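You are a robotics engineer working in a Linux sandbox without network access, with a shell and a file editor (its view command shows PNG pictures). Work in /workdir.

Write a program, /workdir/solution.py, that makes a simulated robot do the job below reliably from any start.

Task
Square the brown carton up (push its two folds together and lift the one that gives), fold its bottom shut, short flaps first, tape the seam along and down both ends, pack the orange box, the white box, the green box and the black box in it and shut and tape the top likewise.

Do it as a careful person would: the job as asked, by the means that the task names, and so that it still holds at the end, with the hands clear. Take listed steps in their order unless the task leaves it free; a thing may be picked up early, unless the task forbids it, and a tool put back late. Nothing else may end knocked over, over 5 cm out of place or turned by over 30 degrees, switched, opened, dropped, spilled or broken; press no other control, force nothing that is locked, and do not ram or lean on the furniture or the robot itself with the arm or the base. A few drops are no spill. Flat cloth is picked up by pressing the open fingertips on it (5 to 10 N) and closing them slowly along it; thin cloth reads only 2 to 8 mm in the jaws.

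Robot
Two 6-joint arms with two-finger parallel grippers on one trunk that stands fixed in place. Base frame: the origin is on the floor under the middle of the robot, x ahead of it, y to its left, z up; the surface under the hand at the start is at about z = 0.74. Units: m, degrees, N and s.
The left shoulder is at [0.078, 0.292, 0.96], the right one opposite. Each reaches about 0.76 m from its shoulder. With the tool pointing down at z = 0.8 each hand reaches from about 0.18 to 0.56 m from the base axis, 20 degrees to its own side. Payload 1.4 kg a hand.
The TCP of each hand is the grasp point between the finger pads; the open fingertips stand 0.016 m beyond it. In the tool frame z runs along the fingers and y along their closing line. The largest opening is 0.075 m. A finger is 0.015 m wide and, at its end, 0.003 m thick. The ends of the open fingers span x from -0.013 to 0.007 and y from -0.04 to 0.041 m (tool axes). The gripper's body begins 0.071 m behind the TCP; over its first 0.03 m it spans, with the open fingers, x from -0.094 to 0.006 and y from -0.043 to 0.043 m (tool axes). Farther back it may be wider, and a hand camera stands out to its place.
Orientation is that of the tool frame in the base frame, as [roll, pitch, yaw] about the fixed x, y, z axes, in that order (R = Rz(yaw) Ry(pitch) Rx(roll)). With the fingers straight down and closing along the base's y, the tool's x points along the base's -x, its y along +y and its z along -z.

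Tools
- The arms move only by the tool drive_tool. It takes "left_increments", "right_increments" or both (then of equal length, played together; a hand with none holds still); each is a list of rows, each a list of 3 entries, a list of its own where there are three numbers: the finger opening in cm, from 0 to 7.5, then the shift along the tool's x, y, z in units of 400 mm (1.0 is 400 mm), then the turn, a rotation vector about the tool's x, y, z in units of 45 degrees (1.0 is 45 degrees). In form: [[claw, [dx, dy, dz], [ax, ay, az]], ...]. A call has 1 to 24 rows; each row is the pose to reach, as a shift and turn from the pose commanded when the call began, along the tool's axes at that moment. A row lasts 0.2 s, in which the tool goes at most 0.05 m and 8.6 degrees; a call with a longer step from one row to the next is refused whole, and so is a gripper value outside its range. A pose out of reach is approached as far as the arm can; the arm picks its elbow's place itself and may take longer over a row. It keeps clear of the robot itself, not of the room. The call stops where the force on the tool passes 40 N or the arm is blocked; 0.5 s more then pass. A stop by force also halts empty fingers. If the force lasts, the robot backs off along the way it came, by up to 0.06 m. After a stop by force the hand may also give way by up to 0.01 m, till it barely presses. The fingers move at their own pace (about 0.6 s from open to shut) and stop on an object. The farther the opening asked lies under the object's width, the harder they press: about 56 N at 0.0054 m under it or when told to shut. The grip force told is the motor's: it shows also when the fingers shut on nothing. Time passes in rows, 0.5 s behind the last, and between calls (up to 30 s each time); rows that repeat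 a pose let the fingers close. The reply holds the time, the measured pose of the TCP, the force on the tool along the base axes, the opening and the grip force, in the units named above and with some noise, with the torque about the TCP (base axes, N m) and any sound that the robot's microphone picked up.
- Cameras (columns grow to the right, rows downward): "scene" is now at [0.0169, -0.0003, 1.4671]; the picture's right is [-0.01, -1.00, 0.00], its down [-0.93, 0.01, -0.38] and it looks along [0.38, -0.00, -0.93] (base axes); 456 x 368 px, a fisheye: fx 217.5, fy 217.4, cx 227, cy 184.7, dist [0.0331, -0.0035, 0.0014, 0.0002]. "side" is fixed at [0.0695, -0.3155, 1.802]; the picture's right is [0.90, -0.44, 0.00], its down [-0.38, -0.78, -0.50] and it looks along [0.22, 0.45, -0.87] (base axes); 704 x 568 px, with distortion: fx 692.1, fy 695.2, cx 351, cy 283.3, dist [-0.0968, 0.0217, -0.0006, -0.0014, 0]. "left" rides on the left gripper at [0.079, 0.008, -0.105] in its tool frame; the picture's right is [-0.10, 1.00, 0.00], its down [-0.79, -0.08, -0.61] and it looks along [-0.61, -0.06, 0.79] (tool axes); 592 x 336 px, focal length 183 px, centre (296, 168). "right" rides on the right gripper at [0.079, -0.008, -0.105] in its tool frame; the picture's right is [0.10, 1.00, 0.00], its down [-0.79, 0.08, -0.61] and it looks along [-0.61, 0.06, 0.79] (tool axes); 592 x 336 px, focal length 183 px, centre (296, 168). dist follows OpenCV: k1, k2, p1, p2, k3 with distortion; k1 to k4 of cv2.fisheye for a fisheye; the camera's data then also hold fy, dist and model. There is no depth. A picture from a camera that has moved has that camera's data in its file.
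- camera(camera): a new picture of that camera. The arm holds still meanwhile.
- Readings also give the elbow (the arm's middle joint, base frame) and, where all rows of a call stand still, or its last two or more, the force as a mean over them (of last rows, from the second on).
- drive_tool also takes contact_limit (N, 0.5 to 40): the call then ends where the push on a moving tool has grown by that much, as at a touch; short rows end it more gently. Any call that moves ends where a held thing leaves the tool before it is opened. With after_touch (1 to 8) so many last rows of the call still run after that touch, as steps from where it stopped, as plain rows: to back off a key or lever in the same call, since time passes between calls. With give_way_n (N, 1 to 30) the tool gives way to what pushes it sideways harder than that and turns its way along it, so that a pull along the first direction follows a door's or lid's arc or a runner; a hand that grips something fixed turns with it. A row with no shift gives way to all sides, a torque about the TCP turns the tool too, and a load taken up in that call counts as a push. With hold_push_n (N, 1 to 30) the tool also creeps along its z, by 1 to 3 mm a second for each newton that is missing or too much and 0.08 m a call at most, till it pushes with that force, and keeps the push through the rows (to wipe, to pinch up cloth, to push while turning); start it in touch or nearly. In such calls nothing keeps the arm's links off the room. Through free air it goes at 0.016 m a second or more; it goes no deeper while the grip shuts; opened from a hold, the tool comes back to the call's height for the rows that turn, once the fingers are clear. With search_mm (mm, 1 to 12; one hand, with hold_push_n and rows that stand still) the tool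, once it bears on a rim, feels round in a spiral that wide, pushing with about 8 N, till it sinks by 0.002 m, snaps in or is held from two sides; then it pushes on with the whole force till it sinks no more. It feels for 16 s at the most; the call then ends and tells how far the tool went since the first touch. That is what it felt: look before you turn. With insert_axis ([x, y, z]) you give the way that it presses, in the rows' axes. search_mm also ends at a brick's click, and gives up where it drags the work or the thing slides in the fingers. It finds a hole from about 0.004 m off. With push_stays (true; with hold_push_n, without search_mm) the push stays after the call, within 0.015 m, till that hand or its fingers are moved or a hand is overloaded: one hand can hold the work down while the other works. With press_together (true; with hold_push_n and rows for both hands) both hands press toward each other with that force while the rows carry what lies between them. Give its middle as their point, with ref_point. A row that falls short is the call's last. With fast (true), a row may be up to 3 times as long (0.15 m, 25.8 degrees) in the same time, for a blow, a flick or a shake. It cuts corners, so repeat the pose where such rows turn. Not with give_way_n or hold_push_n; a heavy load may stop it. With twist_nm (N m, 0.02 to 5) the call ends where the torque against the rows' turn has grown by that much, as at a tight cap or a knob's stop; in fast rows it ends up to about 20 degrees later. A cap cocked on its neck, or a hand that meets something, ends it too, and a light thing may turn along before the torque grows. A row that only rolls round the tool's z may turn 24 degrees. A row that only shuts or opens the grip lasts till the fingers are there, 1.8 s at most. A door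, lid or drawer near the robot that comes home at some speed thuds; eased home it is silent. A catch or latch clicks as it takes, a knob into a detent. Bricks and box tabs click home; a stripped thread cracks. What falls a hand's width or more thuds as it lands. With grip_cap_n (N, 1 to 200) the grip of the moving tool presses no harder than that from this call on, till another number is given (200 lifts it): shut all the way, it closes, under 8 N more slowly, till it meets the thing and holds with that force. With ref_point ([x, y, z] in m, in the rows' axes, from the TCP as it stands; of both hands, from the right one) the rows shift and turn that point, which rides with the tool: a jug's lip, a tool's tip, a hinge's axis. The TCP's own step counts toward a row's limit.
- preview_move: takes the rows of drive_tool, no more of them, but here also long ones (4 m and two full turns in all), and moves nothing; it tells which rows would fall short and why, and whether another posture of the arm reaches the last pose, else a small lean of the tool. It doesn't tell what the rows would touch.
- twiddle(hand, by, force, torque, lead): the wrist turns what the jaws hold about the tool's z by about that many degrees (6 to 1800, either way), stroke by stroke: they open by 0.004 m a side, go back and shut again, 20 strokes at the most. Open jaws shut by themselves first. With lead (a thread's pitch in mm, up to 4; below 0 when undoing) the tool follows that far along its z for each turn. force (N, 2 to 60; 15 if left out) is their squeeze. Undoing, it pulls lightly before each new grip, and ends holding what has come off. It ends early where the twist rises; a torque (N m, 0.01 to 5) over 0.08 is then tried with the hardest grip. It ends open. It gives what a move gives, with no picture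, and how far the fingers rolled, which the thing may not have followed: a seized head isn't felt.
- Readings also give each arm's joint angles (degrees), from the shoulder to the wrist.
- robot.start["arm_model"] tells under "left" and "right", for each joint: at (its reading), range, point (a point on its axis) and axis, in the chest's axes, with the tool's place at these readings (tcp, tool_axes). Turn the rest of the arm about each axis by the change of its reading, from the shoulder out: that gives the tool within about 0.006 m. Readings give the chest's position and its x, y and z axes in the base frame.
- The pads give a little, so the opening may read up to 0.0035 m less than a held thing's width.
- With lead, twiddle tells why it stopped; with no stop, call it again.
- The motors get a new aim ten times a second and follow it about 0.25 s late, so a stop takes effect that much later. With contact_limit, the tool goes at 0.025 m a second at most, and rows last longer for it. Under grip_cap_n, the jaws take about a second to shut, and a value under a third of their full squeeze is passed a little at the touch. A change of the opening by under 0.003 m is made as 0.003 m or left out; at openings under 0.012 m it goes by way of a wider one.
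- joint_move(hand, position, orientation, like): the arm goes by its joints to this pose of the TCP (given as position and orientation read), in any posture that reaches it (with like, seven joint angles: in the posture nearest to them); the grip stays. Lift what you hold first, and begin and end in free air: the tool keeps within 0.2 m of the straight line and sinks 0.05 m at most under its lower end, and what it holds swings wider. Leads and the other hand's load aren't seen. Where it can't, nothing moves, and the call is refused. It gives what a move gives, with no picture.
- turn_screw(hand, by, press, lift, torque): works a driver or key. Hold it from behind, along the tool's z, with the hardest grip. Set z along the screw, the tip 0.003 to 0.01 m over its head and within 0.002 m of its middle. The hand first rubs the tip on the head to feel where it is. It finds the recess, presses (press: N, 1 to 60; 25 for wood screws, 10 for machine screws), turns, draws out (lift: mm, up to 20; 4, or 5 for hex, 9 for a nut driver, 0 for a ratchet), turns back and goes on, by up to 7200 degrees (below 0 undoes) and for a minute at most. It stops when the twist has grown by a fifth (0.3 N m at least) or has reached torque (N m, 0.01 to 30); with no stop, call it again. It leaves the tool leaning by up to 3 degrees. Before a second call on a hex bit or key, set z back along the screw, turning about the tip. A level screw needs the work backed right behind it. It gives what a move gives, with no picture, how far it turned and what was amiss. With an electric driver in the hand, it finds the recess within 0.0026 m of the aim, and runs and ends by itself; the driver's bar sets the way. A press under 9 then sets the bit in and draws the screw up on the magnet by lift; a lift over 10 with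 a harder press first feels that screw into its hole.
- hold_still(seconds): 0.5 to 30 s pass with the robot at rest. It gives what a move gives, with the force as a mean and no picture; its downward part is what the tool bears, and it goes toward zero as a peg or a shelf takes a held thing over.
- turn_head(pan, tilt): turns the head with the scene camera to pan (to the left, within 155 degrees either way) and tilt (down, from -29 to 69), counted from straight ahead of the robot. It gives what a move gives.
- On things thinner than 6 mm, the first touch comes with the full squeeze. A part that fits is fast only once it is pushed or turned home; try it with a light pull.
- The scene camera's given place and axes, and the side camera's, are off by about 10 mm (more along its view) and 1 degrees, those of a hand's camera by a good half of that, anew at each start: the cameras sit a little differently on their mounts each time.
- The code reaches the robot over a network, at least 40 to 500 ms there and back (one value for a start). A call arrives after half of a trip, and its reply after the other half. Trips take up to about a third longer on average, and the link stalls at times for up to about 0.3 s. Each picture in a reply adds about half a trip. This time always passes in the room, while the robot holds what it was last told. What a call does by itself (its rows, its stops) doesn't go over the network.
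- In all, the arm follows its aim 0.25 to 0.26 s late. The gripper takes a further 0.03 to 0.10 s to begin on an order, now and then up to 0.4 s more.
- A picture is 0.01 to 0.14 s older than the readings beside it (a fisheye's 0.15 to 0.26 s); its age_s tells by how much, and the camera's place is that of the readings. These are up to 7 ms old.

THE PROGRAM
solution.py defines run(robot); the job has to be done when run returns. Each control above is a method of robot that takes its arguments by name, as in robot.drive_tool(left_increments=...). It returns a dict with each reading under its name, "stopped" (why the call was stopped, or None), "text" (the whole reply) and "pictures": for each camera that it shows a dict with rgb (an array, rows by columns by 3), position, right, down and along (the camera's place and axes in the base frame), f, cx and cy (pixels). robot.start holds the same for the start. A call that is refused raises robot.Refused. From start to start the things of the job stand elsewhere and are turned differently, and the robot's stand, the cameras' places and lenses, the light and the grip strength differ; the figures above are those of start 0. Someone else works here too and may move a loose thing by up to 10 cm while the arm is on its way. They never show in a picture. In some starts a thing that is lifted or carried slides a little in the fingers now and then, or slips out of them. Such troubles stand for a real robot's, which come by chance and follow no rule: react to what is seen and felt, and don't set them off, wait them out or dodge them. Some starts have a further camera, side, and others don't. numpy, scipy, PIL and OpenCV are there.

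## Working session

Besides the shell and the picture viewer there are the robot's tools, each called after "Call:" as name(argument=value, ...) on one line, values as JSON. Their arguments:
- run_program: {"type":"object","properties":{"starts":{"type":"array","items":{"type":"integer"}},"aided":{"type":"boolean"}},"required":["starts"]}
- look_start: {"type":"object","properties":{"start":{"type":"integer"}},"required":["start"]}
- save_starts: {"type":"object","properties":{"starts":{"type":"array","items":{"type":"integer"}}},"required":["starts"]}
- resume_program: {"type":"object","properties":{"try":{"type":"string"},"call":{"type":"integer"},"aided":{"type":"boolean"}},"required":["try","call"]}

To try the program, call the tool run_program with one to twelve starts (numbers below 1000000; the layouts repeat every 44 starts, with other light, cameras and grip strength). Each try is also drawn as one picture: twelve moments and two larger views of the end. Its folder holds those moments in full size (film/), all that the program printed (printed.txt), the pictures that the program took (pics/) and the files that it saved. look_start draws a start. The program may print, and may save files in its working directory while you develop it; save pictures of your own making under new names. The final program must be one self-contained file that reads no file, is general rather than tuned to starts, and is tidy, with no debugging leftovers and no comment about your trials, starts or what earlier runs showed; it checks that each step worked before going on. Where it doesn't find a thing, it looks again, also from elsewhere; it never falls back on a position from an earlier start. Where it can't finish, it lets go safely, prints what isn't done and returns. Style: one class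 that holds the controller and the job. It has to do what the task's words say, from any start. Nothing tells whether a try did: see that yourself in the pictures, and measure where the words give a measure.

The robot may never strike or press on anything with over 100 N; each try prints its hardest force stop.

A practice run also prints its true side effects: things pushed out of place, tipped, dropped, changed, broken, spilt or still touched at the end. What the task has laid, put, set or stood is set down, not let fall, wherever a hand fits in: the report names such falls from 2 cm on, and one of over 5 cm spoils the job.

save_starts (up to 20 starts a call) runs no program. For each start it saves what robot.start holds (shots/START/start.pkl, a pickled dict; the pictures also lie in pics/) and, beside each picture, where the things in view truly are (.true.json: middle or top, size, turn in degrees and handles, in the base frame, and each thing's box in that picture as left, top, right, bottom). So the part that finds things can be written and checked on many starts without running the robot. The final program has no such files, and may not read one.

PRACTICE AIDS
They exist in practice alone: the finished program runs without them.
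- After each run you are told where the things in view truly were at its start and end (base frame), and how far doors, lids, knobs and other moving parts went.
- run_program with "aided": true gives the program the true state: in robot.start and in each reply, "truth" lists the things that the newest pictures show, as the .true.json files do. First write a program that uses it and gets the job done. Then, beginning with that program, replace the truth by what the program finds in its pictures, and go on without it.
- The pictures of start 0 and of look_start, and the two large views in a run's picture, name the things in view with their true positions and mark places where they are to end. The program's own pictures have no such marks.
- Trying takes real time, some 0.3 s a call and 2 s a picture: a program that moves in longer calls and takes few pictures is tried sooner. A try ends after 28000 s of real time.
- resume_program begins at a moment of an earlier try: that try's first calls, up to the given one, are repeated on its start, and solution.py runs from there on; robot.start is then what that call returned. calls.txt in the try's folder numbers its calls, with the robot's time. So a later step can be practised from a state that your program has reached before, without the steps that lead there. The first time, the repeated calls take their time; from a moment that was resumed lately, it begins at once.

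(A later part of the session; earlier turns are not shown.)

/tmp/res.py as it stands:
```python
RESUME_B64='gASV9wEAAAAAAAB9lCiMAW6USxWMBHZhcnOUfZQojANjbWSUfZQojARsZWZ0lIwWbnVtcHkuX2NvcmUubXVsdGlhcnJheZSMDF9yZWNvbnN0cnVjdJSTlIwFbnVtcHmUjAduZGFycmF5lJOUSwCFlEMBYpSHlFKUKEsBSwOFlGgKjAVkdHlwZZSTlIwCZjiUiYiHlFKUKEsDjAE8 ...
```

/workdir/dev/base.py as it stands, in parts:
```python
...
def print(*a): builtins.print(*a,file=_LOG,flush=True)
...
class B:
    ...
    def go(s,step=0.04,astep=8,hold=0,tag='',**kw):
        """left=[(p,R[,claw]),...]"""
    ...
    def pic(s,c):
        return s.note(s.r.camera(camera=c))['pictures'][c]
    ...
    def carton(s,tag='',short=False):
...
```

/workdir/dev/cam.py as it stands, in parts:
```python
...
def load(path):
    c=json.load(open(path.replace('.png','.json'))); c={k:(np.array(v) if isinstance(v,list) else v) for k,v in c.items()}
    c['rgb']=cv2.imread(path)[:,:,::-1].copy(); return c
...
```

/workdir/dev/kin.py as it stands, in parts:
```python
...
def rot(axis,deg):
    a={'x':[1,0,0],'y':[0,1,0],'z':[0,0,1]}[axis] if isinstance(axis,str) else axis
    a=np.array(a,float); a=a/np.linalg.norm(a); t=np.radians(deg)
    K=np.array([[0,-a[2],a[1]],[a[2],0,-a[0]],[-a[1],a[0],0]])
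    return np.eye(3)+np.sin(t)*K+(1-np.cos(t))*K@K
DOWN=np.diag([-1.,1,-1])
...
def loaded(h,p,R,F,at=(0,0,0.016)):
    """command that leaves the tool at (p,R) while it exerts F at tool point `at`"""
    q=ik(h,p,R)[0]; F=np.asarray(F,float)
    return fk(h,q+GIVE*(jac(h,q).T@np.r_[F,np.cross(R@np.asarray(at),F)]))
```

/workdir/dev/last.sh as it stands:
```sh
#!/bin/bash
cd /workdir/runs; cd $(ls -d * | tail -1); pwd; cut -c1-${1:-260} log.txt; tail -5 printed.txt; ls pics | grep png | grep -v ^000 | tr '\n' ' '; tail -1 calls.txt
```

Call:
resume_program(try="013_start26", call=21, aided=true)

```text
start 26: the program ran to its end; ended at 193 s after 39 calls; force stops 0; side effects: none; picture: runs/014_start26/film.png
truly, at the start (base frame, m): orange box middle [0.62, -0.148, 0.757], turned 109.0 degrees; brown carton inside top [0.333, 0.078, 0.808], turned -89.0 degrees; white box middle [0.574, 0.067, 0.757], turned -93.0 degrees; green box middle [0.615, 0.157, 0.757], turned -96.0 degrees; black box middle [0.54, 0.18, 0.757], turned -93.0 degrees; brown carton back bottom flap middle [0.295, -0.052, 0.75], turned to 0.0 degrees (shut 90.0, open 0.0); brown carton back wall middle [0.374, -0.051, 0.75], turned to 178.0 degrees (shut 90.0, open 0.0); brown carton front bottom flap middle [0.294, 0.078, 0.742], turned to 0.0 degrees (shut 90.0, open 0.0); brown carton left bottom flap middle [0.298, 0.108, 0.748], turned to 0.0 degrees (shut 90.0, open 0.0); red tape gun middle [0.409, 0.329, 0.769], turned 10.0 degrees; brown carton back top flap middle [0.453, -0.051, 0.75], turned to 0.0 degrees (shut 90.0, open 0.0); brown carton left wall middle [0.373, 0.109, 0.748], turned to 2.0 degrees (shut 90.0, open 0.0); brown carton left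 top flap middle [0.447, 0.109, 0.748], turned to 0.0 degrees (shut 90.0, open 0.0); brown carton front top flap middle [0.452, 0.079, 0.742], turned to 0.0 degrees (shut 90.0, open 0.0); white guide roller middle [0.405, 0.485, 0.762], turned -90.0 degrees; roll hub middle [0.29, 0.505, 0.756], turned -90.0 degrees
truly, at the end (base frame, m): brown carton middle [0.381, 0.079, 0.742], turned -90.0 degrees; orange box middle [0.62, -0.148, 0.757], turned 109.0 degrees; brown carton inside top [0.341, 0.079, 0.808], turned -90.0 degrees; white box middle [0.574, 0.067, 0.757], turned -93.0 degrees; green box middle [0.615, 0.157, 0.757], turned -96.0 degrees; black box middle [0.54, 0.18, 0.757], turned -93.0 degrees; brown carton back wall middle [0.382, -0.032, 0.812], turned to 149.2 degrees (shut 90.0, open 0.0); brown carton back bottom flap middle [0.303, -0.033, 0.812], turned to 0.0 degrees (shut 90.0, open 0.0); brown carton back top flap middle [0.46, -0.032, 0.812], turned to 0.0 degrees (shut 90.0, open 0.0); brown carton right bottom flap middle [0.307, -0.073, 0.775], turned to -0.0 degrees (shut 90.0, open 0.0); brown carton left wall middle [0.38, 0.119, 0.779], turned to 30.8 degrees (shut 90.0, open 0.0); red tape gun middle [0.409, 0.329, 0.769], turned 10.0 degrees; brown carton left bottom flap middle [0.305, 0.119, 0.779], turned to 0.0 degrees (shut 90.0, open 0.0); brown carton left top flap middle [0.455, 0.12, 0.778], turned to 1.4 degrees (shut 90.0, open 0.0); brown carton front bottom flap middle [0.302, 0.079, 0.742], turned to 0.2 degrees (shut 90.0, open 0.0); brown carton front top flap middle [0.459, 0.08, 0.742], turned to 0.1 degrees (shut 90.0, open 0.0)
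truly, parts that move: brown carton back bottom flap turns from 90 (shut) to 0 (open) degrees: 0 at the start, 0 to 0 on the way, 0 at the end; brown carton back wall turns from 90 (shut) to 0 (open) degrees: 178 at the start, 89.9 to 178 on the way, 149.2 at the end; brown carton front bottom flap turns from 90 (shut) to 0 (open) degrees: 0 at the start, 0 to 0.2 on the way, 0.2 at the end; brown carton left bottom flap turns from 90 (shut) to 0 (open) degrees: 0 at the start, 0 to 0 on the way, 0 at the end; brown carton back top flap turns from 90 (shut) to 0 (open) degrees: 0 at the start, 0 to 0 on the way, 0 at the end; brown carton left wall turns from 90 (shut) to 0 (open) degrees: 2 at the start, 2 to 90.1 on the way, 30.8 at the end; brown carton left top flap turns from 90 (shut) to 0 (open) degrees: 0 at the start, 0 to 1.9 on the way, 1.4 at the end; brown carton front top flap turns from 90 (shut) to 0 (open) degrees: 0 at the start, 0 to 0.1 on the way, 0.1 at the end
```

```bash
cd /workdir; dev/last.sh 250 | sed 's/err.*F/F/; s/ w 0.*//; s/back wall.*//'
```

```text
/workdir/runs/014_start26
  TRUE  left wall=40[0.381, 0.124, 0.787] 
  TRUE  left wall=39[0.381, 0.123, 0.786] right wall=39[0.382, -0.069, 0.783] 
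#27  r [ 0.3799 -0.0028  0.892 ] F [-3.  -1.5 -0.2]
  TRUE  
#28  r [ 0.3794 -0.0094  0.8839] F [-2.6 -1.9 -0. ]
  TRUE  
#29  l [0.3837 0.2779 0.9525] F [ 0.5  0.6 -0.2]
  TRUE  
#30  r [0.3746 0.0581 0.8584] F [-2.9 -2.2 -0.1]
  TRUE goal 125 
#32  r [ 0.3786 -0.0146  0.8806] F [ 2.4  1.3 -0.5]
  TRUE  
#33  r [ 0.3777 -0.0113  0.9024] F [ 0.4  0.6 -1.3]
  TRUE free 
#36  r [ 0.3779 -0.0151  0.8814] F [-2.6 -1.5 -0.1]
#37  r [0.3742 0.059  0.8579] F [-2.7 -2.2 -0.1]
  TRUE goal 125 
#39  r [ 0.378  -0.0139  0.8815] F [ 1.8  1.  -0.3]
  TRUE  
#40  r [ 0.3779 -0.0111  0.9016] F [ 1.   0.4 -0.9]
  TRUE free 
#43  r [ 0.3787 -0.0155  0.8822] F [-2.8 -1.3 -0.2]
#44  r [0.3749 0.075  0.8424] F [-2.5 -2.3 -0.1]
  TRUE goal 135 left wall=36[0.38, 0.121, 0.783] 
#46  r [ 0.3775 -0.0144  0.8814] F [ 3.   2.  -0.3]
  TRUE  
#47  r [ 0.3771 -0.0113  0.9025] F [ 0.8  0.3 -1.2]
  TRUE free 
#50  r [ 0.3784 -0.0154  0.8817] F [-2.7 -1.7 -0.2]
#51  r [0.3761 0.0885 0.8252] F [-2.8 -2.6  0.1]
  TRUE goal 145 left wall=33[0.38, 0.12, 0.781] 
#53  r [ 0.378  -0.0153  0.8809] F [ 2.9  1.9 -0.4]
  TRUE  
#54  r [ 0.3772 -0.0117  0.9015] F [ 0.   0.2 -1.5]
  TRUE free 
#57  r [ 0.378  -0.0151  0.882 ] F [-2.4 -1.6  0.2]
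#58  r [ 0.3772 -0.0136  0.9159] F [ 0.2 -0.2 -1.3]
  TRUE  [0.381, 0.079, 0.742] yaw -90.0 tilt 0; back B=0; back T=0; 
030_side.png 087_side.png 60 192.8 s camera
```

```bash
cd /workdir; ls; cat dev/base.py; cat dev/kin.py; cat dev/mk.sh dev/last.sh
```

```text
dev
pics
runs
shots
solution.py
start0
v
HANDS=('left','right')
_LOG=open('log.txt','w')
import builtins,json
_J=open('calls.jsonl','w')
def print(*a): builtins.print(*a,file=_LOG,flush=True)
def unit(v):
    v=np.asarray(v,float); return v/np.linalg.norm(v)
def frame(z,x=None,y=None):
    z=unit(z)
    if x is None: x=np.cross(y,z)
    x=unit(np.asarray(x,float)-z*np.dot(x,z)); return np.column_stack([x,np.cross(z,x),z])
def turn(A,B): return Rot.from_matrix(A.T@B).as_rotvec()
V=lambda *a: np.array(a,float)
UP=V(0,0,1)
import pickle,base64
class Proxy:
    def __init__(p,robot,owner): p.robot=robot; p.owner=owner; p.n=RESUME['n'] if RESUME else 0; p.f=open('states.pkl','wb'); p.Refused=robot.Refused; p.start=robot.start
    def dump(p):
        pickle.dump({'n':p.n,'vars':{k:v for k,v in vars(p.owner).items() if k not in('r','robot','last','truth')}},p.f); p.f.flush()
    def __getattr__(p,name):
        def call(**kw):
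            p.dump(); p.n+=1
            return getattr(p.robot,name)(**kw)
        return call
RESUME=pickle.loads(base64.b64decode(RESUME_B64)) if RESUME_B64 else None
class B:
    def __init__(s,robot):
        s.r=Proxy(robot,s); s.last=robot.start; s.truth=robot.start.get('truth')
        if 'left_position' not in s.last: s.last=s.r.hold_still(seconds=0.5)
        s.cmd={h:s.pose(h) for h in HANDS}
        s.claw={h:min(7.5,s.last[h+'_grip_width']*100) if s.last[h+'_gripper_force']<3 else 0 for h in HANDS}
        s.verbose=True
        if RESUME: vars(s).update(RESUME['vars'])
        global CUR; CUR=s
    def pose(s,h): return np.array(s.last[h+'_position'],float),Rrpy(s.last[h+'_orientation'])
    def force(s,h): return np.array(s.last.get(h+'_mean force',s.last[h+'_contact_force']),float)
    def note(s,r):
        if 'left_position' in r: s.last=r
        s.truth=r.get('truth',s.truth)
        return r
    def go(s,step=0.04,astep=8,hold=0,tag='',**kw):
        """left=[(p,R[,claw]),...]"""
        ways={h:kw.pop(h) for h in HANDS if h in kw}
        ways={h:[w] if isinstance(w,tuple) else w for h,w in ways.items()}
        n=max(len(w) for w in ways.values())
        rows={h:[] for h in ways}; cur={h:s.cmd[h] for h in ways}
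        for i in range(n):
            seg={}
            for h,w in ways.items():
                t=w[min(i,len(w)-1)]
                if len(t)>2 and t[2] is not None: s.claw[h]=t[2]
                seg[h]=(np.array(t[0],float),t[1],turn(cur[h][1],t[1]))
            m=int(max(1,*[max(np.ceil(np.linalg.norm(p-cur[h][0])/step-1e-6),np.ceil(np.degrees(np.linalg.norm(rv))/astep-1e-6)) for h,(p,R,rv) in seg.items()]))
            for h,(p,R,rv) in seg.items():
                p0,R0=cur[h]
                rows[h]+=[(p0+(p-p0)*k/m,R0@Rot.from_rotvec(rv*k/m).as_matrix(),s.claw[h]) for k in range(1,m+1)]
                cur[h]=(p,R)
        for h in rows:
            rows[h]+=[rows[h][-1]]*hold
            bad=min(((ik(h,p,R)[1],tuple(ik(h,p,R)[0].round())) for p,R,c in rows[h]))
            if bad[0]<0: print('!! unreachable',h,np.array(bad[1]),round(bad[0],1))
        n=len(rows[h])
        for i in range(0,n,24):
            args={}
            for h in rows:
                p0,R0=s.cmd[h]
                args[h+'_increments']=[[float(c),list(R0.T@(a-p0)/0.4),list(turn(R0,b)/(np.pi/4))] for a,b,c in rows[h][i:i+24]]
            r=s.note(s.r.drive_tool(**args,**kw))
            extra={k:v for k,v in r.items() if not k.startswith(('left_','right_','chest','head','left joints allow','stopped in','right joints allow')) and k not in('text','clock','truth','pictures','stopped','stops so far')}
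            _J.write(json.dumps({'tag':tag,'cmd':{h:[list(rows[h][i:i+24][-1][0]),rows[h][i:i+24][-1][1].tolist()] for h in rows},'r':{k:v for k,v in r.items() if k not in('pictures','text')}})+'\n'); _J.flush()
            for h in rows:
                s.cmd[h]=rows[h][i:i+24][-1][:2]
                if s.verbose and (i+24>=n or r['stopped']):
                    p,R=s.pose(h)
                    print(f"#{s.r.n}",tag,h[0],p,'err',((p-s.cmd[h][0])*1000).round(1),np.degrees(s.cmd[h][1]@turn(s.cmd[h][1],R)).round(1),'F',s.force(h).round(1),'w',r[h+'_grip_width'],r[h+'_gripper_force'],(r['stopped'] or '')[:70],extra or '')
                if r['stopped'] or any('short' in k for k in extra) or 'hold_push_n' in kw or 'give_way_n' in kw: s.cmd[h]=s.pose(h)
            if r['stopped']: break
        return r
    def pic(s,c):
        return s.note(s.r.camera(camera=c))['pictures'][c]
    def T(s,name):
        for t in s.truth or []:
            if t['name']==name: return t
    def carton(s,tag='',short=False):
        out=[]
        if short:
            print('  TRUE',tag,' '.join(f"{t['name'][13:]}={t['now']:.0f}{t['centre']}" for t in s.truth if t['name'].endswith('wall'))); return
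        for t in s.truth or []:
            n=t['name']
            if n.startswith('brown carton'):
                n=n[13:].replace(' flap','').replace('bottom','B').replace('top','T')
                if 'now' in t: out.append(f"{n}={t['now']:.0f}"+(f"{t['centre']}" if 'wall' in n else ''))
                else: out.append(f"{n}{t.get('centre',t.get('top'))} yaw {t['yaw']} tilt {t.get('tilt')}")
        print('  TRUE',tag,'; '.join(sorted(out)))
import numpy as np
from scipy.spatial.transform import Rotation as Rot
np.set_printoptions(precision=4,suppress=True,linewidth=200)
def Rrpy(o): return Rot.from_euler('xyz',o,degrees=True).as_matrix()
def rpy(R): return Rot.from_matrix(R).as_euler('xyz',degrees=True)
def rot(axis,deg):
    a={'x':[1,0,0],'y':[0,1,0],'z':[0,0,1]}[axis] if isinstance(axis,str) else axis
    a=np.array(a,float); a=a/np.linalg.norm(a); t=np.radians(deg)
    K=np.array([[0,-a[2],a[1]],[a[2],0,-a[0]],[-a[1],a[0],0]])
    return np.eye(3)+np.sin(t)*K+(1-np.cos(t))*K@K
DOWN=np.diag([-1.,1,-1])
SIDE={'left':1,'right':-1}
LIM=np.array([[-148,173],[-88,118],[2,175],[-88,88],[2,178],[-118,118]],float)
L1,L2,L3,L3P,L4,TX,TZ=0.02,0.264,0.245,0.06,0.0741,0.044,0.1663
def fk(h,q,pts=False):
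    s=SIDE[h]; R=rot('z',-s*q[0]); p=np.array([0.06,0.3*s,0.96])+R@[L1,0,0]; P=[p]
    R=R@rot('y',q[1]); p=p+R@[0,0,L2]; P.append(p)
    R=R@rot('y',q[2]); p=p+R@[-L3P,0,L3]; P.append(p)
    R=R@rot('y',q[3]); p=p+R@[0,0,L4]; P.append(p)
    R=R@rot('x',-s*(q[4]-90))@rot('z',-s*q[5]); p=p+R@[TX,0,TZ]; P.append(p)
    return (p,R,P) if pts else (p,R)
def ik(h,p,R):
    """joint angles, and the least distance (deg) to a joint's end (negative: out of reach)"""
    s=SIDE[h]; w=np.asarray(p)-R@[TX,0,TZ]-[0.06,0.3*s,0.96]
    hd=np.arctan2(w[1],w[0]); M=rot('z',-np.degrees(hd))@R
    a=np.arctan2(M[0,2],M[2,2])%(2*np.pi)
    if a>1.6*np.pi: a-=2*np.pi
    b=-np.arcsin(np.clip(M[1,2],-1,1)); c=np.arctan2(M[1,0],M[1,1])
    x=np.hypot(w[0],w[1])-L1-L4*np.sin(a); z=w[2]-L4*np.cos(a)
    l3=np.hypot(L3,L3P); d=np.hypot(x,z)
    ce=(d*d-L2*L2-l3*l3)/(2*L2*l3); e=np.arccos(np.clip(ce,-1,1))
    q2=np.arctan2(x,z)-np.arctan2(l3*np.sin(e),L2+l3*np.cos(e)); q3=e+np.arctan2(L3P,L3)
    q=np.degrees([-s*hd,q2,q3,a-q2-q3,np.pi/2-s*b,-s*c])
    m=min((q-LIM[:,0]).min(),(LIM[:,1]-q).min(),(L2+l3-d)*1000)
    return q,m
def jac(h,q):
    p,R=fk(h,q); J=np.zeros((6,6))
    for i in range(6):
        d=np.array(q,float); d[i]+=0.01; p1,R1=fk(h,d)
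        J[:3,i]=(p1-p)/np.radians(0.01); J[3:,i]=Rot.from_matrix(R1@R.T).as_rotvec()/np.radians(0.01)
    return J
GIVE=np.array([0.17,0.17,0.17,5.05,5.05,5.05])
def loaded(h,p,R,F,at=(0,0,0.016)):
    """command that leaves the tool at (p,R) while it exerts F at tool point `at`"""
    q=ik(h,p,R)[0]; F=np.asarray(F,float)
    return fk(h,q+GIVE*(jac(h,q).T@np.r_[F,np.cross(R@np.asarray(at),F)]))
#!/bin/bash
# usage: mk.sh [run call] < body (defines main(b))
cd /workdir
python3 - "$@" > /tmp/res.py <<'P'
import sys,pickle,base64,glob
b=''
if len(sys.argv)>2:
    d=glob.glob(f'/workdir/runs/{int(sys.argv[1]):03d}_*')[0]; f=open(d+'/states.pkl','rb'); got=None
    try:
        while True:
            x=pickle.load(f)
            if x['n']==int(sys.argv[2]): got=x
    except EOFError: pass
    assert got; b=base64.b64encode(pickle.dumps(got)).decode()
print('RESUME_B64=%r'%b)
P
cat /tmp/res.py dev/kin.py dev/base.py - > solution.py
cat >> solution.py <<'P'
def run(robot):
    b=B(robot)
    try: main(b)
    finally: b.r.dump()
P
#!/bin/bash
cd /workdir/runs; cd $(ls -d * | tail -1); pwd; cut -c1-${1:-260} log.txt; tail -5 printed.txt; ls pics | grep png | grep -v ^000 | tr '\n' ' '; tail -1 calls.txt
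```

```bash
cd /workdir; ls runs; cat runs/013_start26/solution.py 2>/dev/null | tail -80; ls runs/013_start26; cat dev/cam.py; cat dev/mont.py
```

```text
004_start33
005_start33
006_start33
007_start33
008_start26
009_start26
010_start26
011_start26
012_start26
013_start26
014_start26
        if RESUME: vars(s).update(RESUME['vars'])
        global CUR; CUR=s
    def pose(s,h): return np.array(s.last[h+'_position'],float),Rrpy(s.last[h+'_orientation'])
    def force(s,h): return np.array(s.last.get(h+'_mean force',s.last[h+'_contact_force']),float)
    def note(s,r):
        if 'left_position' in r: s.last=r
        s.truth=r.get('truth',s.truth)
        return r
    def go(s,step=0.04,astep=8,hold=0,tag='',**kw):
        """left=[(p,R[,claw]),...]"""
        ways={h:kw.pop(h) for h in HANDS if h in kw}
        ways={h:[w] if isinstance(w,tuple) else w for h,w in ways.items()}
        n=max(len(w) for w in ways.values())
        rows={h:[] for h in ways}; cur={h:s.cmd[h] for h in ways}
        for i in range(n):
            seg={}
            for h,w in ways.items():
                t=w[min(i,len(w)-1)]
                if len(t)>2 and t[2] is not None: s.claw[h]=t[2]
                seg[h]=(np.array(t[0],float),t[1],turn(cur[h][1],t[1]))
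            m=int(max(1,*[max(np.ceil(np.linalg.norm(p-cur[h][0])/step-1e-6),np.ceil(np.degrees(np.linalg.norm(rv))/astep-1e-6)) for h,(p,R,rv) in seg.items()]))
            for h,(p,R,rv) in seg.items():
                p0,R0=cur[h]
                rows[h]+=[(p0+(p-p0)*k/m,R0@Rot.from_rotvec(rv*k/m).as_matrix(),s.claw[h]) for k in range(1,m+1)]
                cur[h]=(p,R)
        for h in rows:
            rows[h]+=[rows[h][-1]]*hold
            bad=min(((ik(h,p,R)[1],tuple(ik(h,p,R)[0].round())) for p,R,c in rows[h]))
            if bad[0]<0: print('!! unreachable',h,np.array(bad[1]),round(bad[0],1))
        n=len(rows[h])
        for i in range(0,n,24):
            args={}
            for h in rows:
                p0,R0=s.cmd[h]
                args[h+'_increments']=[[float(c),list(R0.T@(a-p0)/0.4),list(turn(R0,b)/(np.pi/4))] for a,b,c in rows[h][i:i+24]]
            r=s.note(s.r.drive_tool(**args,**kw))
            extra={k:v for k,v in r.items() if not k.startswith(('left_','right_','chest','head','left joints allow','stopped in','right joints allow')) and k not in('text','clock','truth','pictures','stopped','stops so far')}
            _J.write(json.dumps({'tag':tag,'cmd':{h:[list(rows[h][i:i+24][-1][0]),rows[h][i:i+24][-1][1].tolist()] for h in rows},'r':{k:v for k,v in r.items() if k not in('pictures','text')}})+'\n'); _J.flush()
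            for h in rows:
                s.cmd[h]=rows[h][i:i+24][-1][:2]
                if s.verbose and (i+24>=n or r['stopped']):
                    p,R=s.pose(h)
                    print(f"#{s.r.n}",tag,h[0],p,'err',((p-s.cmd[h][0])*1000).round(1),np.degrees(s.cmd[h][1]@turn(s.cmd[h][1],R)).round(1),'F',s.force(h).round(1),'w',r[h+'_grip_width'],r[h+'_gripper_force'],(r['stopped'] or '')[:70],extra or '')
                if r['stopped'] or any('short' in k for k in extra) or 'hold_push_n' in kw or 'give_way_n' in kw: s.cmd[h]=s.pose(h)
            if r['stopped']: break
        return r
    def pic(s,c):
        return s.note(s.r.camera(camera=c))['pictures'][c]
    def T(s,name):
        for t in s.truth or []:
            if t['name']==name: return t
    def carton(s,tag='',short=False):
        out=[]
        if short:
            print('  TRUE',tag,' '.join(f"{t['name'][13:]}={t['now']:.0f}{t['centre']}" for t in s.truth if t['name'].endswith('wall'))); return
        for t in s.truth or []:
            n=t['name']
            if n.startswith('brown carton'):
                n=n[13:].replace(' flap','').replace('bottom','B').replace('top','T')
                if 'now' in t: out.append(f"{n}={t['now']:.0f}"+(f"{t['centre']}" if 'wall' in n else ''))
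                else: out.append(f"{n}{t.get('centre',t.get('top'))} yaw {t['yaw']} tilt {t.get('tilt')}")
        print('  TRUE',tag,'; '.join(sorted(out)))
def main(b):
    x=0.378; yl=0.174; yr=-0.146; zl=0.738; zr=0.740
    tip=lambda p,R:(np.array(p)-R@[-0.002,0,0.016],R)
    RL=rot('x',-25)@DOWN; RR=rot('x',25)@DOWN
    def arc(a,F,ll=25,lr=25):
        t=np.radians(a); RL=rot('x',-ll)@DOWN; RR=rot('x',lr)@DOWN
        b.go(left=loaded('left',*tip([x,yl+0.003-F*0.00025,zl+0.002],RL),[0,-F,-1]),right=loaded('right',*tip([x,yr-0.003+F*0.00025+0.13*(1-np.cos(t)),zr+0.003+0.13*np.sin(t)-0.004],RR),[0,F,F*0.13*np.sin(t)/(0.19+0.13*np.cos(t))]),step=0.008,astep=3,hold=2)
        b.carton(a,short=True)
    for a,F in [(17,15),(17,8),(25,8),(35,5),(45,4),(60,3),(75,3),(90,3)]: arc(a,F)
    b.pic('side')
    p,R=b.cmd['right']
    for d in (0.02,0.04,0.07):
        b.go(right=(p+V(0,-d,0),R),step=0.005,hold=2); b.carton(short=True)
    b.r.hold_still(seconds=5); b.pic('side'); b.carton()
def run(robot):
    b=B(robot)
    try: main(b)
    finally: b.r.dump()
calls.jsonl
calls.txt
film
film.png
log.txt
pics
printed.txt
solution.py
states.pkl
import numpy as np, json, cv2
def load(path):
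    c=json.load(open(path.replace('.png','.json'))); c={k:(np.array(v) if isinstance(v,list) else v) for k,v in c.items()}
    c['rgb']=cv2.imread(path)[:,:,::-1].copy(); return c
def project(c,P):
    q=(np.asarray(P,float)-c['position'])@np.array([c['right'],c['down'],c['along']]).T
    x,y,z=q[...,0],q[...,1],q[...,2]
    if c.get('model')=='fisheye':
        r=np.hypot(x,y)+1e-12; t=np.arctan2(r,z); k=c['dist']; td=t*(1+k[0]*t**2+k[1]*t**4+k[2]*t**6+k[3]*t**8); x,y=x*td/r,y*td/r
    else:
        z=np.maximum(z,1e-3); x,y=x/z,y/z
        if 'dist' in c:
            k1,k2,p1,p2,k3=c['dist']; r2=x*x+y*y; s=1+k1*r2+k2*r2**2+k3*r2**3
            x,y=x*s+2*p1*x*y+p2*(r2+2*x*x),y*s+p1*(r2+2*y*y)+2*p2*x*y
    return np.stack([c['cx']+c['f']*x,c['cy']+c.get('fy',c['f'])*y],-1)
def rectify(c,o,u,v,ru,rv,res):
    U,W=np.meshgrid(np.arange(ru[0],ru[1],res),np.arange(rv[0],rv[1],res))
    px=project(c,np.asarray(o)+U[...,None]*np.asarray(u)+W[...,None]*np.asarray(v)).astype(np.float32)
    return cv2.remap(c['rgb'],px[...,0],px[...,1],cv2.INTER_CUBIC)
def grid(im,ru,rv,res,d=0.02):
    im=im.copy(); ov=im.copy()
    for a in np.arange(np.ceil(ru[0]/d)*d,ru[1],d):
        x=int(round((a-ru[0])/res)); cv2.line(ov,(x,0),(x,im.shape[0]),(255,255,0),1); cv2.putText(im,f'{a*1000:.0f}',(x+1,10),0,0.35,(255,0,0))
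    for a in np.arange(np.ceil(rv[0]/d)*d,rv[1],d):
        y=int(round((a-rv[0])/res)); cv2.line(ov,(0,y),(im.shape[1],y),(255,255,0),1); cv2.putText(im,f'{a*1000:.0f}',(0,y-1),0,0.35,(255,0,0))
    return cv2.addWeighted(im,0.75,ov,0.25,0)
def save(p,im): cv2.imwrite(p,np.ascontiguousarray(im[:,:,::-1]))
import sys
from PIL import Image, ImageDraw
import os
def mont(files,out,cols=3,scale=1.0,crop=None):
    ims=[Image.open(f).convert('RGB') for f in files]
    if crop: ims=[i.crop(crop) for i in ims]
    ims=[i.resize((int(i.width*scale),int(i.height*scale)),Image.LANCZOS) for i in ims]
    w=max(i.width for i in ims);h=max(i.height for i in ims)
    rows=(len(ims)+cols-1)//cols
    W=Image.new('RGB',(w*min(cols,len(ims)),h*rows))
    for k,(i,f) in enumerate(zip(ims,files)):
        ImageDraw.Draw(i).text((4,4),os.path.basename(f),fill='yellow')
        W.paste(i,((k%cols)*w,(k//cols)*h))
    W.save(out)
if __name__=='__main__':
    import argparse
    a=argparse.ArgumentParser(); a.add_argument('f',nargs='+'); a.add_argument('-c',type=int,default=3); a.add_argument('-s',type=float,default=1); a.add_argument('-o',default='/workdir/v/a.png'); a.add_argument('-k',default=None)
    a=a.parse_args(); mont(a.f,a.o,a.c,a.s,tuple(map(int,a.k.split(','))) if a.k else None)
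```

View /workdir/runs/013_start26/film.png

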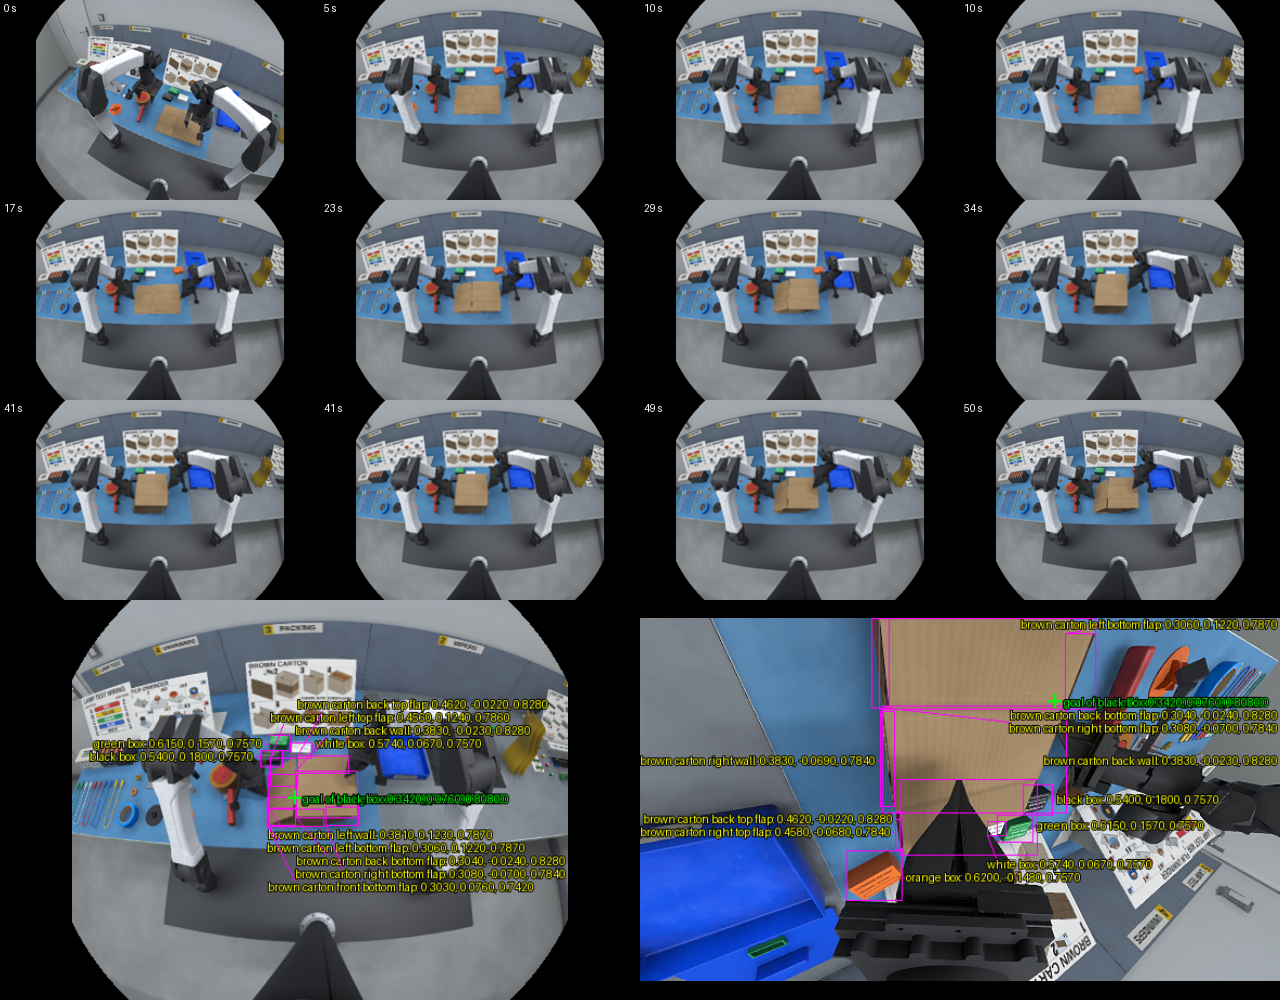

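```bash
cd /workdir; cut -c1-260 runs/013_start26/log.txt; cat runs/013_start26/calls.txt | tail -30; python3 -c "
import json
for t in json.load(open('shots/26/'+[f for f in __import__('os').listdir('shots/26') if 'side' in f and 'true' in f][0])): print(t)
" 2>&1 | head -40; ls shots/26 pics | head -30
```

```text
#14  l [0.3779 0.1754 0.7569] err [ -1.2  31.3 -16.7] [10.4 -1.  -1. ] F [-2.2 16.2 -0.5] w 0.0 41.0  
#14  r [ 0.3793 -0.1405  0.797 ] err [ -1.  -33.1 -17.6] [-11.   -1.6   1. ] F [ -0.4 -18.5   3.4] w 0.0 40.9  
  TRUE 17 left wall=18[0.381, 0.112, 0.767] back wall=162[0.381, -0.046, 0.786]
#15  l [0.3778 0.1779 0.7562] err [-0.3 15.4 -7.1] [ 5.  -0.7 -0.7] F [ 0.5  7.2 -1.2] w 0.0 40.5  
#15  r [ 0.3793 -0.1426  0.7962] err [  0.6 -16.   -6.6] [-5.2 -1.1  0.8] F [-2.  -8.3  1.8] w 0.0 40.1  
  TRUE 17 left wall=18[0.38, 0.112, 0.766] back wall=162[0.381, -0.045, 0.786]
#16  l [0.3777 0.1787 0.7557] err [-0.4 16.2 -7.6] [ 5.3 -0.7 -0.7] F [ 1.3  7.6 -1.6] w 0.0 40.4  
#16  r [ 0.3803 -0.1365  0.8101] err [  1.5 -16.9 -10.2] [-5.5 -1.2  0.9] F [ 0.5 -8.8 -0.3] w 0.0 40.4  
  TRUE 25 left wall=24[0.381, 0.116, 0.772] back wall=156[0.381, -0.04, 0.798]
#17  l [0.3779 0.1802 0.7549] err [ 0.4  9.4 -4.5] [ 3.1 -0.6 -0.4] F [ 1.6  4.9 -0. ] w 0.0 40.9  
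#17  r [ 0.3794 -0.1266  0.8286] err [  1.4 -10.   -7.1] [-3.3 -1.1  0.8] F [ 0.4 -5.  -0.8] w 0.0 41.0  
  TRUE 35 left wall=33[0.38, 0.121, 0.781] back wall=147[0.381, -0.029, 0.817]
#18  l [0.3787 0.1818 0.7545] err [ 1.4  8.3 -3.6] [ 2.6 -0.6 -0.3] F [-1.4  4.2 -0.6] w 0.0 41.1  
#18  r [ 0.378  -0.1127  0.8458] err [ 0.2 -8.1 -6.1] [-2.6 -0.7  0.6] F [ 1.2 -4.  -0.2] w 0.0 40.6  
  TRUE 45 left wall=43[0.381, 0.129, 0.789] back wall=137[0.38, -0.015, 0.834]
#19  l [0.3785 0.183  0.7536] err [ 1.4  6.7 -3.3] [ 2.1 -0.6 -0.4] F [-2.4  2.9  1.8] w 0.0 40.5  
#19  r [ 0.3781 -0.086   0.867 ] err [ 0.5 -5.7 -4.4] [-1.8 -0.7  0.7] F [ 0.5 -4.3  1.9] w 0.0 40.7  
  TRUE 60 left wall=57[0.381, 0.143, 0.799] back wall=123[0.38, 0.011, 0.855]
#20  l [0.3783 0.1833 0.7531] err [ 1.2  7.  -3.8] [ 2.1 -0.5 -0.4] F [-1.7  2.7 -0.6] w 0.0 40.5  
#20  r [ 0.3785 -0.0509  0.8833] err [ 0.6 -2.7 -1.8] [-1.2 -0.5  0.6] F [-2.9 -3.4  1.5] w 0.0 40.6  
  TRUE 75 left wall=74[0.381, 0.16, 0.807] back wall=106[0.38, 0.046, 0.871]
#21  l [0.3785 0.1835 0.753 ] err [ 1.4  7.2 -3.9] [ 2.1 -0.5 -0.4] F [-1.   2.5 -0.2] w 0.0 40.8  
#21  r [ 0.3777 -0.0162  0.8893] err [-0.5 -2.6 -1.1] [-1.2 -0.9  0.5] F [-2.5 -3.7  1.9] w 0.0 41.1  
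  TRUE 90 left wall=90[0.381, 0.177, 0.81] back wall=90[0.38, 0.08, 0.876]
#23  r [ 0.3785 -0.0339  0.8883] err [ 0.3 -0.3 -2.1] [-0.9 -0.1 -0.1] F [2.8 0.4 1.3] w 0.0 40.8  
  TRUE  left wall=83[0.381, 0.169, 0.809] right wall=83[0.38, -0.025, 0.808] back wall=97[0.38, 0.064, 0.875]
#24  r [ 0.3798 -0.0537  0.8868] err [ 1.6 -0.1 -3.6] [-1.3 -0.5 -0.2] F [ 2.9  0.6 -0.3] w 0.0 40.8  
  TRUE  left wall=74[0.381, 0.158, 0.808] right wall=74[0.381, -0.035, 0.808] back wall=106[0.381, 0.045, 0.872]
#25  r [ 0.3811 -0.0828  0.8877] err [ 2.9  0.8 -2.7] [-1.1 -0.8 -0.2] F [ 2.6  1.  -0.2] w 0.0 40.9  
  TRUE  left wall=40[0.381, 0.123, 0.787] back wall=140[0.383, -0.023, 0.828] right wall=40[0.383, -0.069, 0.784]
  TRUE  back B=0; back T=0; back wall=140[0.383, -0.023, 0.828]; front B=0; front T=0; inside[0.342, 0.076, 0.808] yaw -89.0 tilt None; left B=0; left T=1; left wall=40[0.381, 0.123, 0.787]; right B=-0
1 1.4 s turn_head
2 3.2 s drive_tool
3 3.5 s camera
4 5.2 s drive_tool
5 7.8 s drive_tool
6 10.4 s drive_tool
7 11.4 s drive_tool
8 12.4 s drive_tool
9 14.6 s drive_tool
10 16.6 s drive_tool
11 18.4 s drive_tool
12 20.6 s drive_tool
13 20.9 s camera
14 23.4 s drive_tool
15 25.2 s drive_tool
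16 26.9 s drive_tool
17 28.5 s drive_tool
18 30.3 s drive_tool
19 32.3 s drive_tool
20 34.5 s drive_tool
21 36.6 s drive_tool
22 36.9 s camera
23 39.0 s drive_tool
24 41.0 s drive_tool
25 43.4 s drive_tool
26 49.2 s hold_still
27 49.5 s camera
Traceback (most recent call last):
  File "<string>", line 3, in <module>
    for t in json.load(open('shots/26/'+[f for f in __import__('os').listdir('shots/26') if 'side' in f and 'true' in f][0])): print(t)
                                        ~~~~~~~~~~~~~~~~~~~~~~~~~~~~~~~~~~~~~~~~~~~~~~~~~~~~~~~~~~~~~~~~~~~~~~~~~~~~~~~~^^^
IndexError: list index out of range
pics:

shots/26:
pics
start.pkl
```

```bash
cd /workdir; dev/mk.sh 13 21 <<'E'
def main(b):
    x=0.378; yl=0.174; yr=-0.146; zl=0.738; zr=0.740
    tip=lambda p,R:(np.array(p)-R@[-0.002,0,0.016],R)
    RL=rot('x',-25)@DOWN; RR=rot('x',25)@DOWN
    def right(a,r,F=3):
        t=np.radians(a)
        return loaded('right',*tip([x,yr+0.13-0.003-r*np.cos(t),0.742+r*np.sin(t)],RR),[0,F*np.sin(t),F*np.cos(t)])
    b.pic('side')
    b.go(right=right(100,0.124),step=0.008,hold=1); b.carton(100,short=True)
    b.go(right=right(108,0.119),left=tip([x,yl+0.02,0.75],RL),step=0.008,hold=1); b.carton(108,short=True)
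    b.go(right=right(116,0.114),left=tip([x,yl+0.07,0.86],RL),step=0.015,hold=1); b.carton(116,short=True)
    b.go(left=tip([x,yl+0.12,0.92],RL),step=0.03)
    def back(a,r):
        b.go(right=[right(k,r,0) for k in np.arange(a,79,-5)],step=0.02,hold=2); b.carton('released',short=True)
    for a,r in [(125,0.109),(135,0.104)]:
        b.go(right=right(a,r),step=0.008,hold=1); b.carton(a,short=True)
    b.pic('side')
    for a in (125,115,105,95,85,75):
        b.go(right=right(a,0.104,0),step=0.008,hold=1); b.carton(a,short=True)
    for i in range(3):
        b.r.hold_still(seconds=10); b.pic('side'); b.carton(short=True)
E
```

```text
(no output)
```

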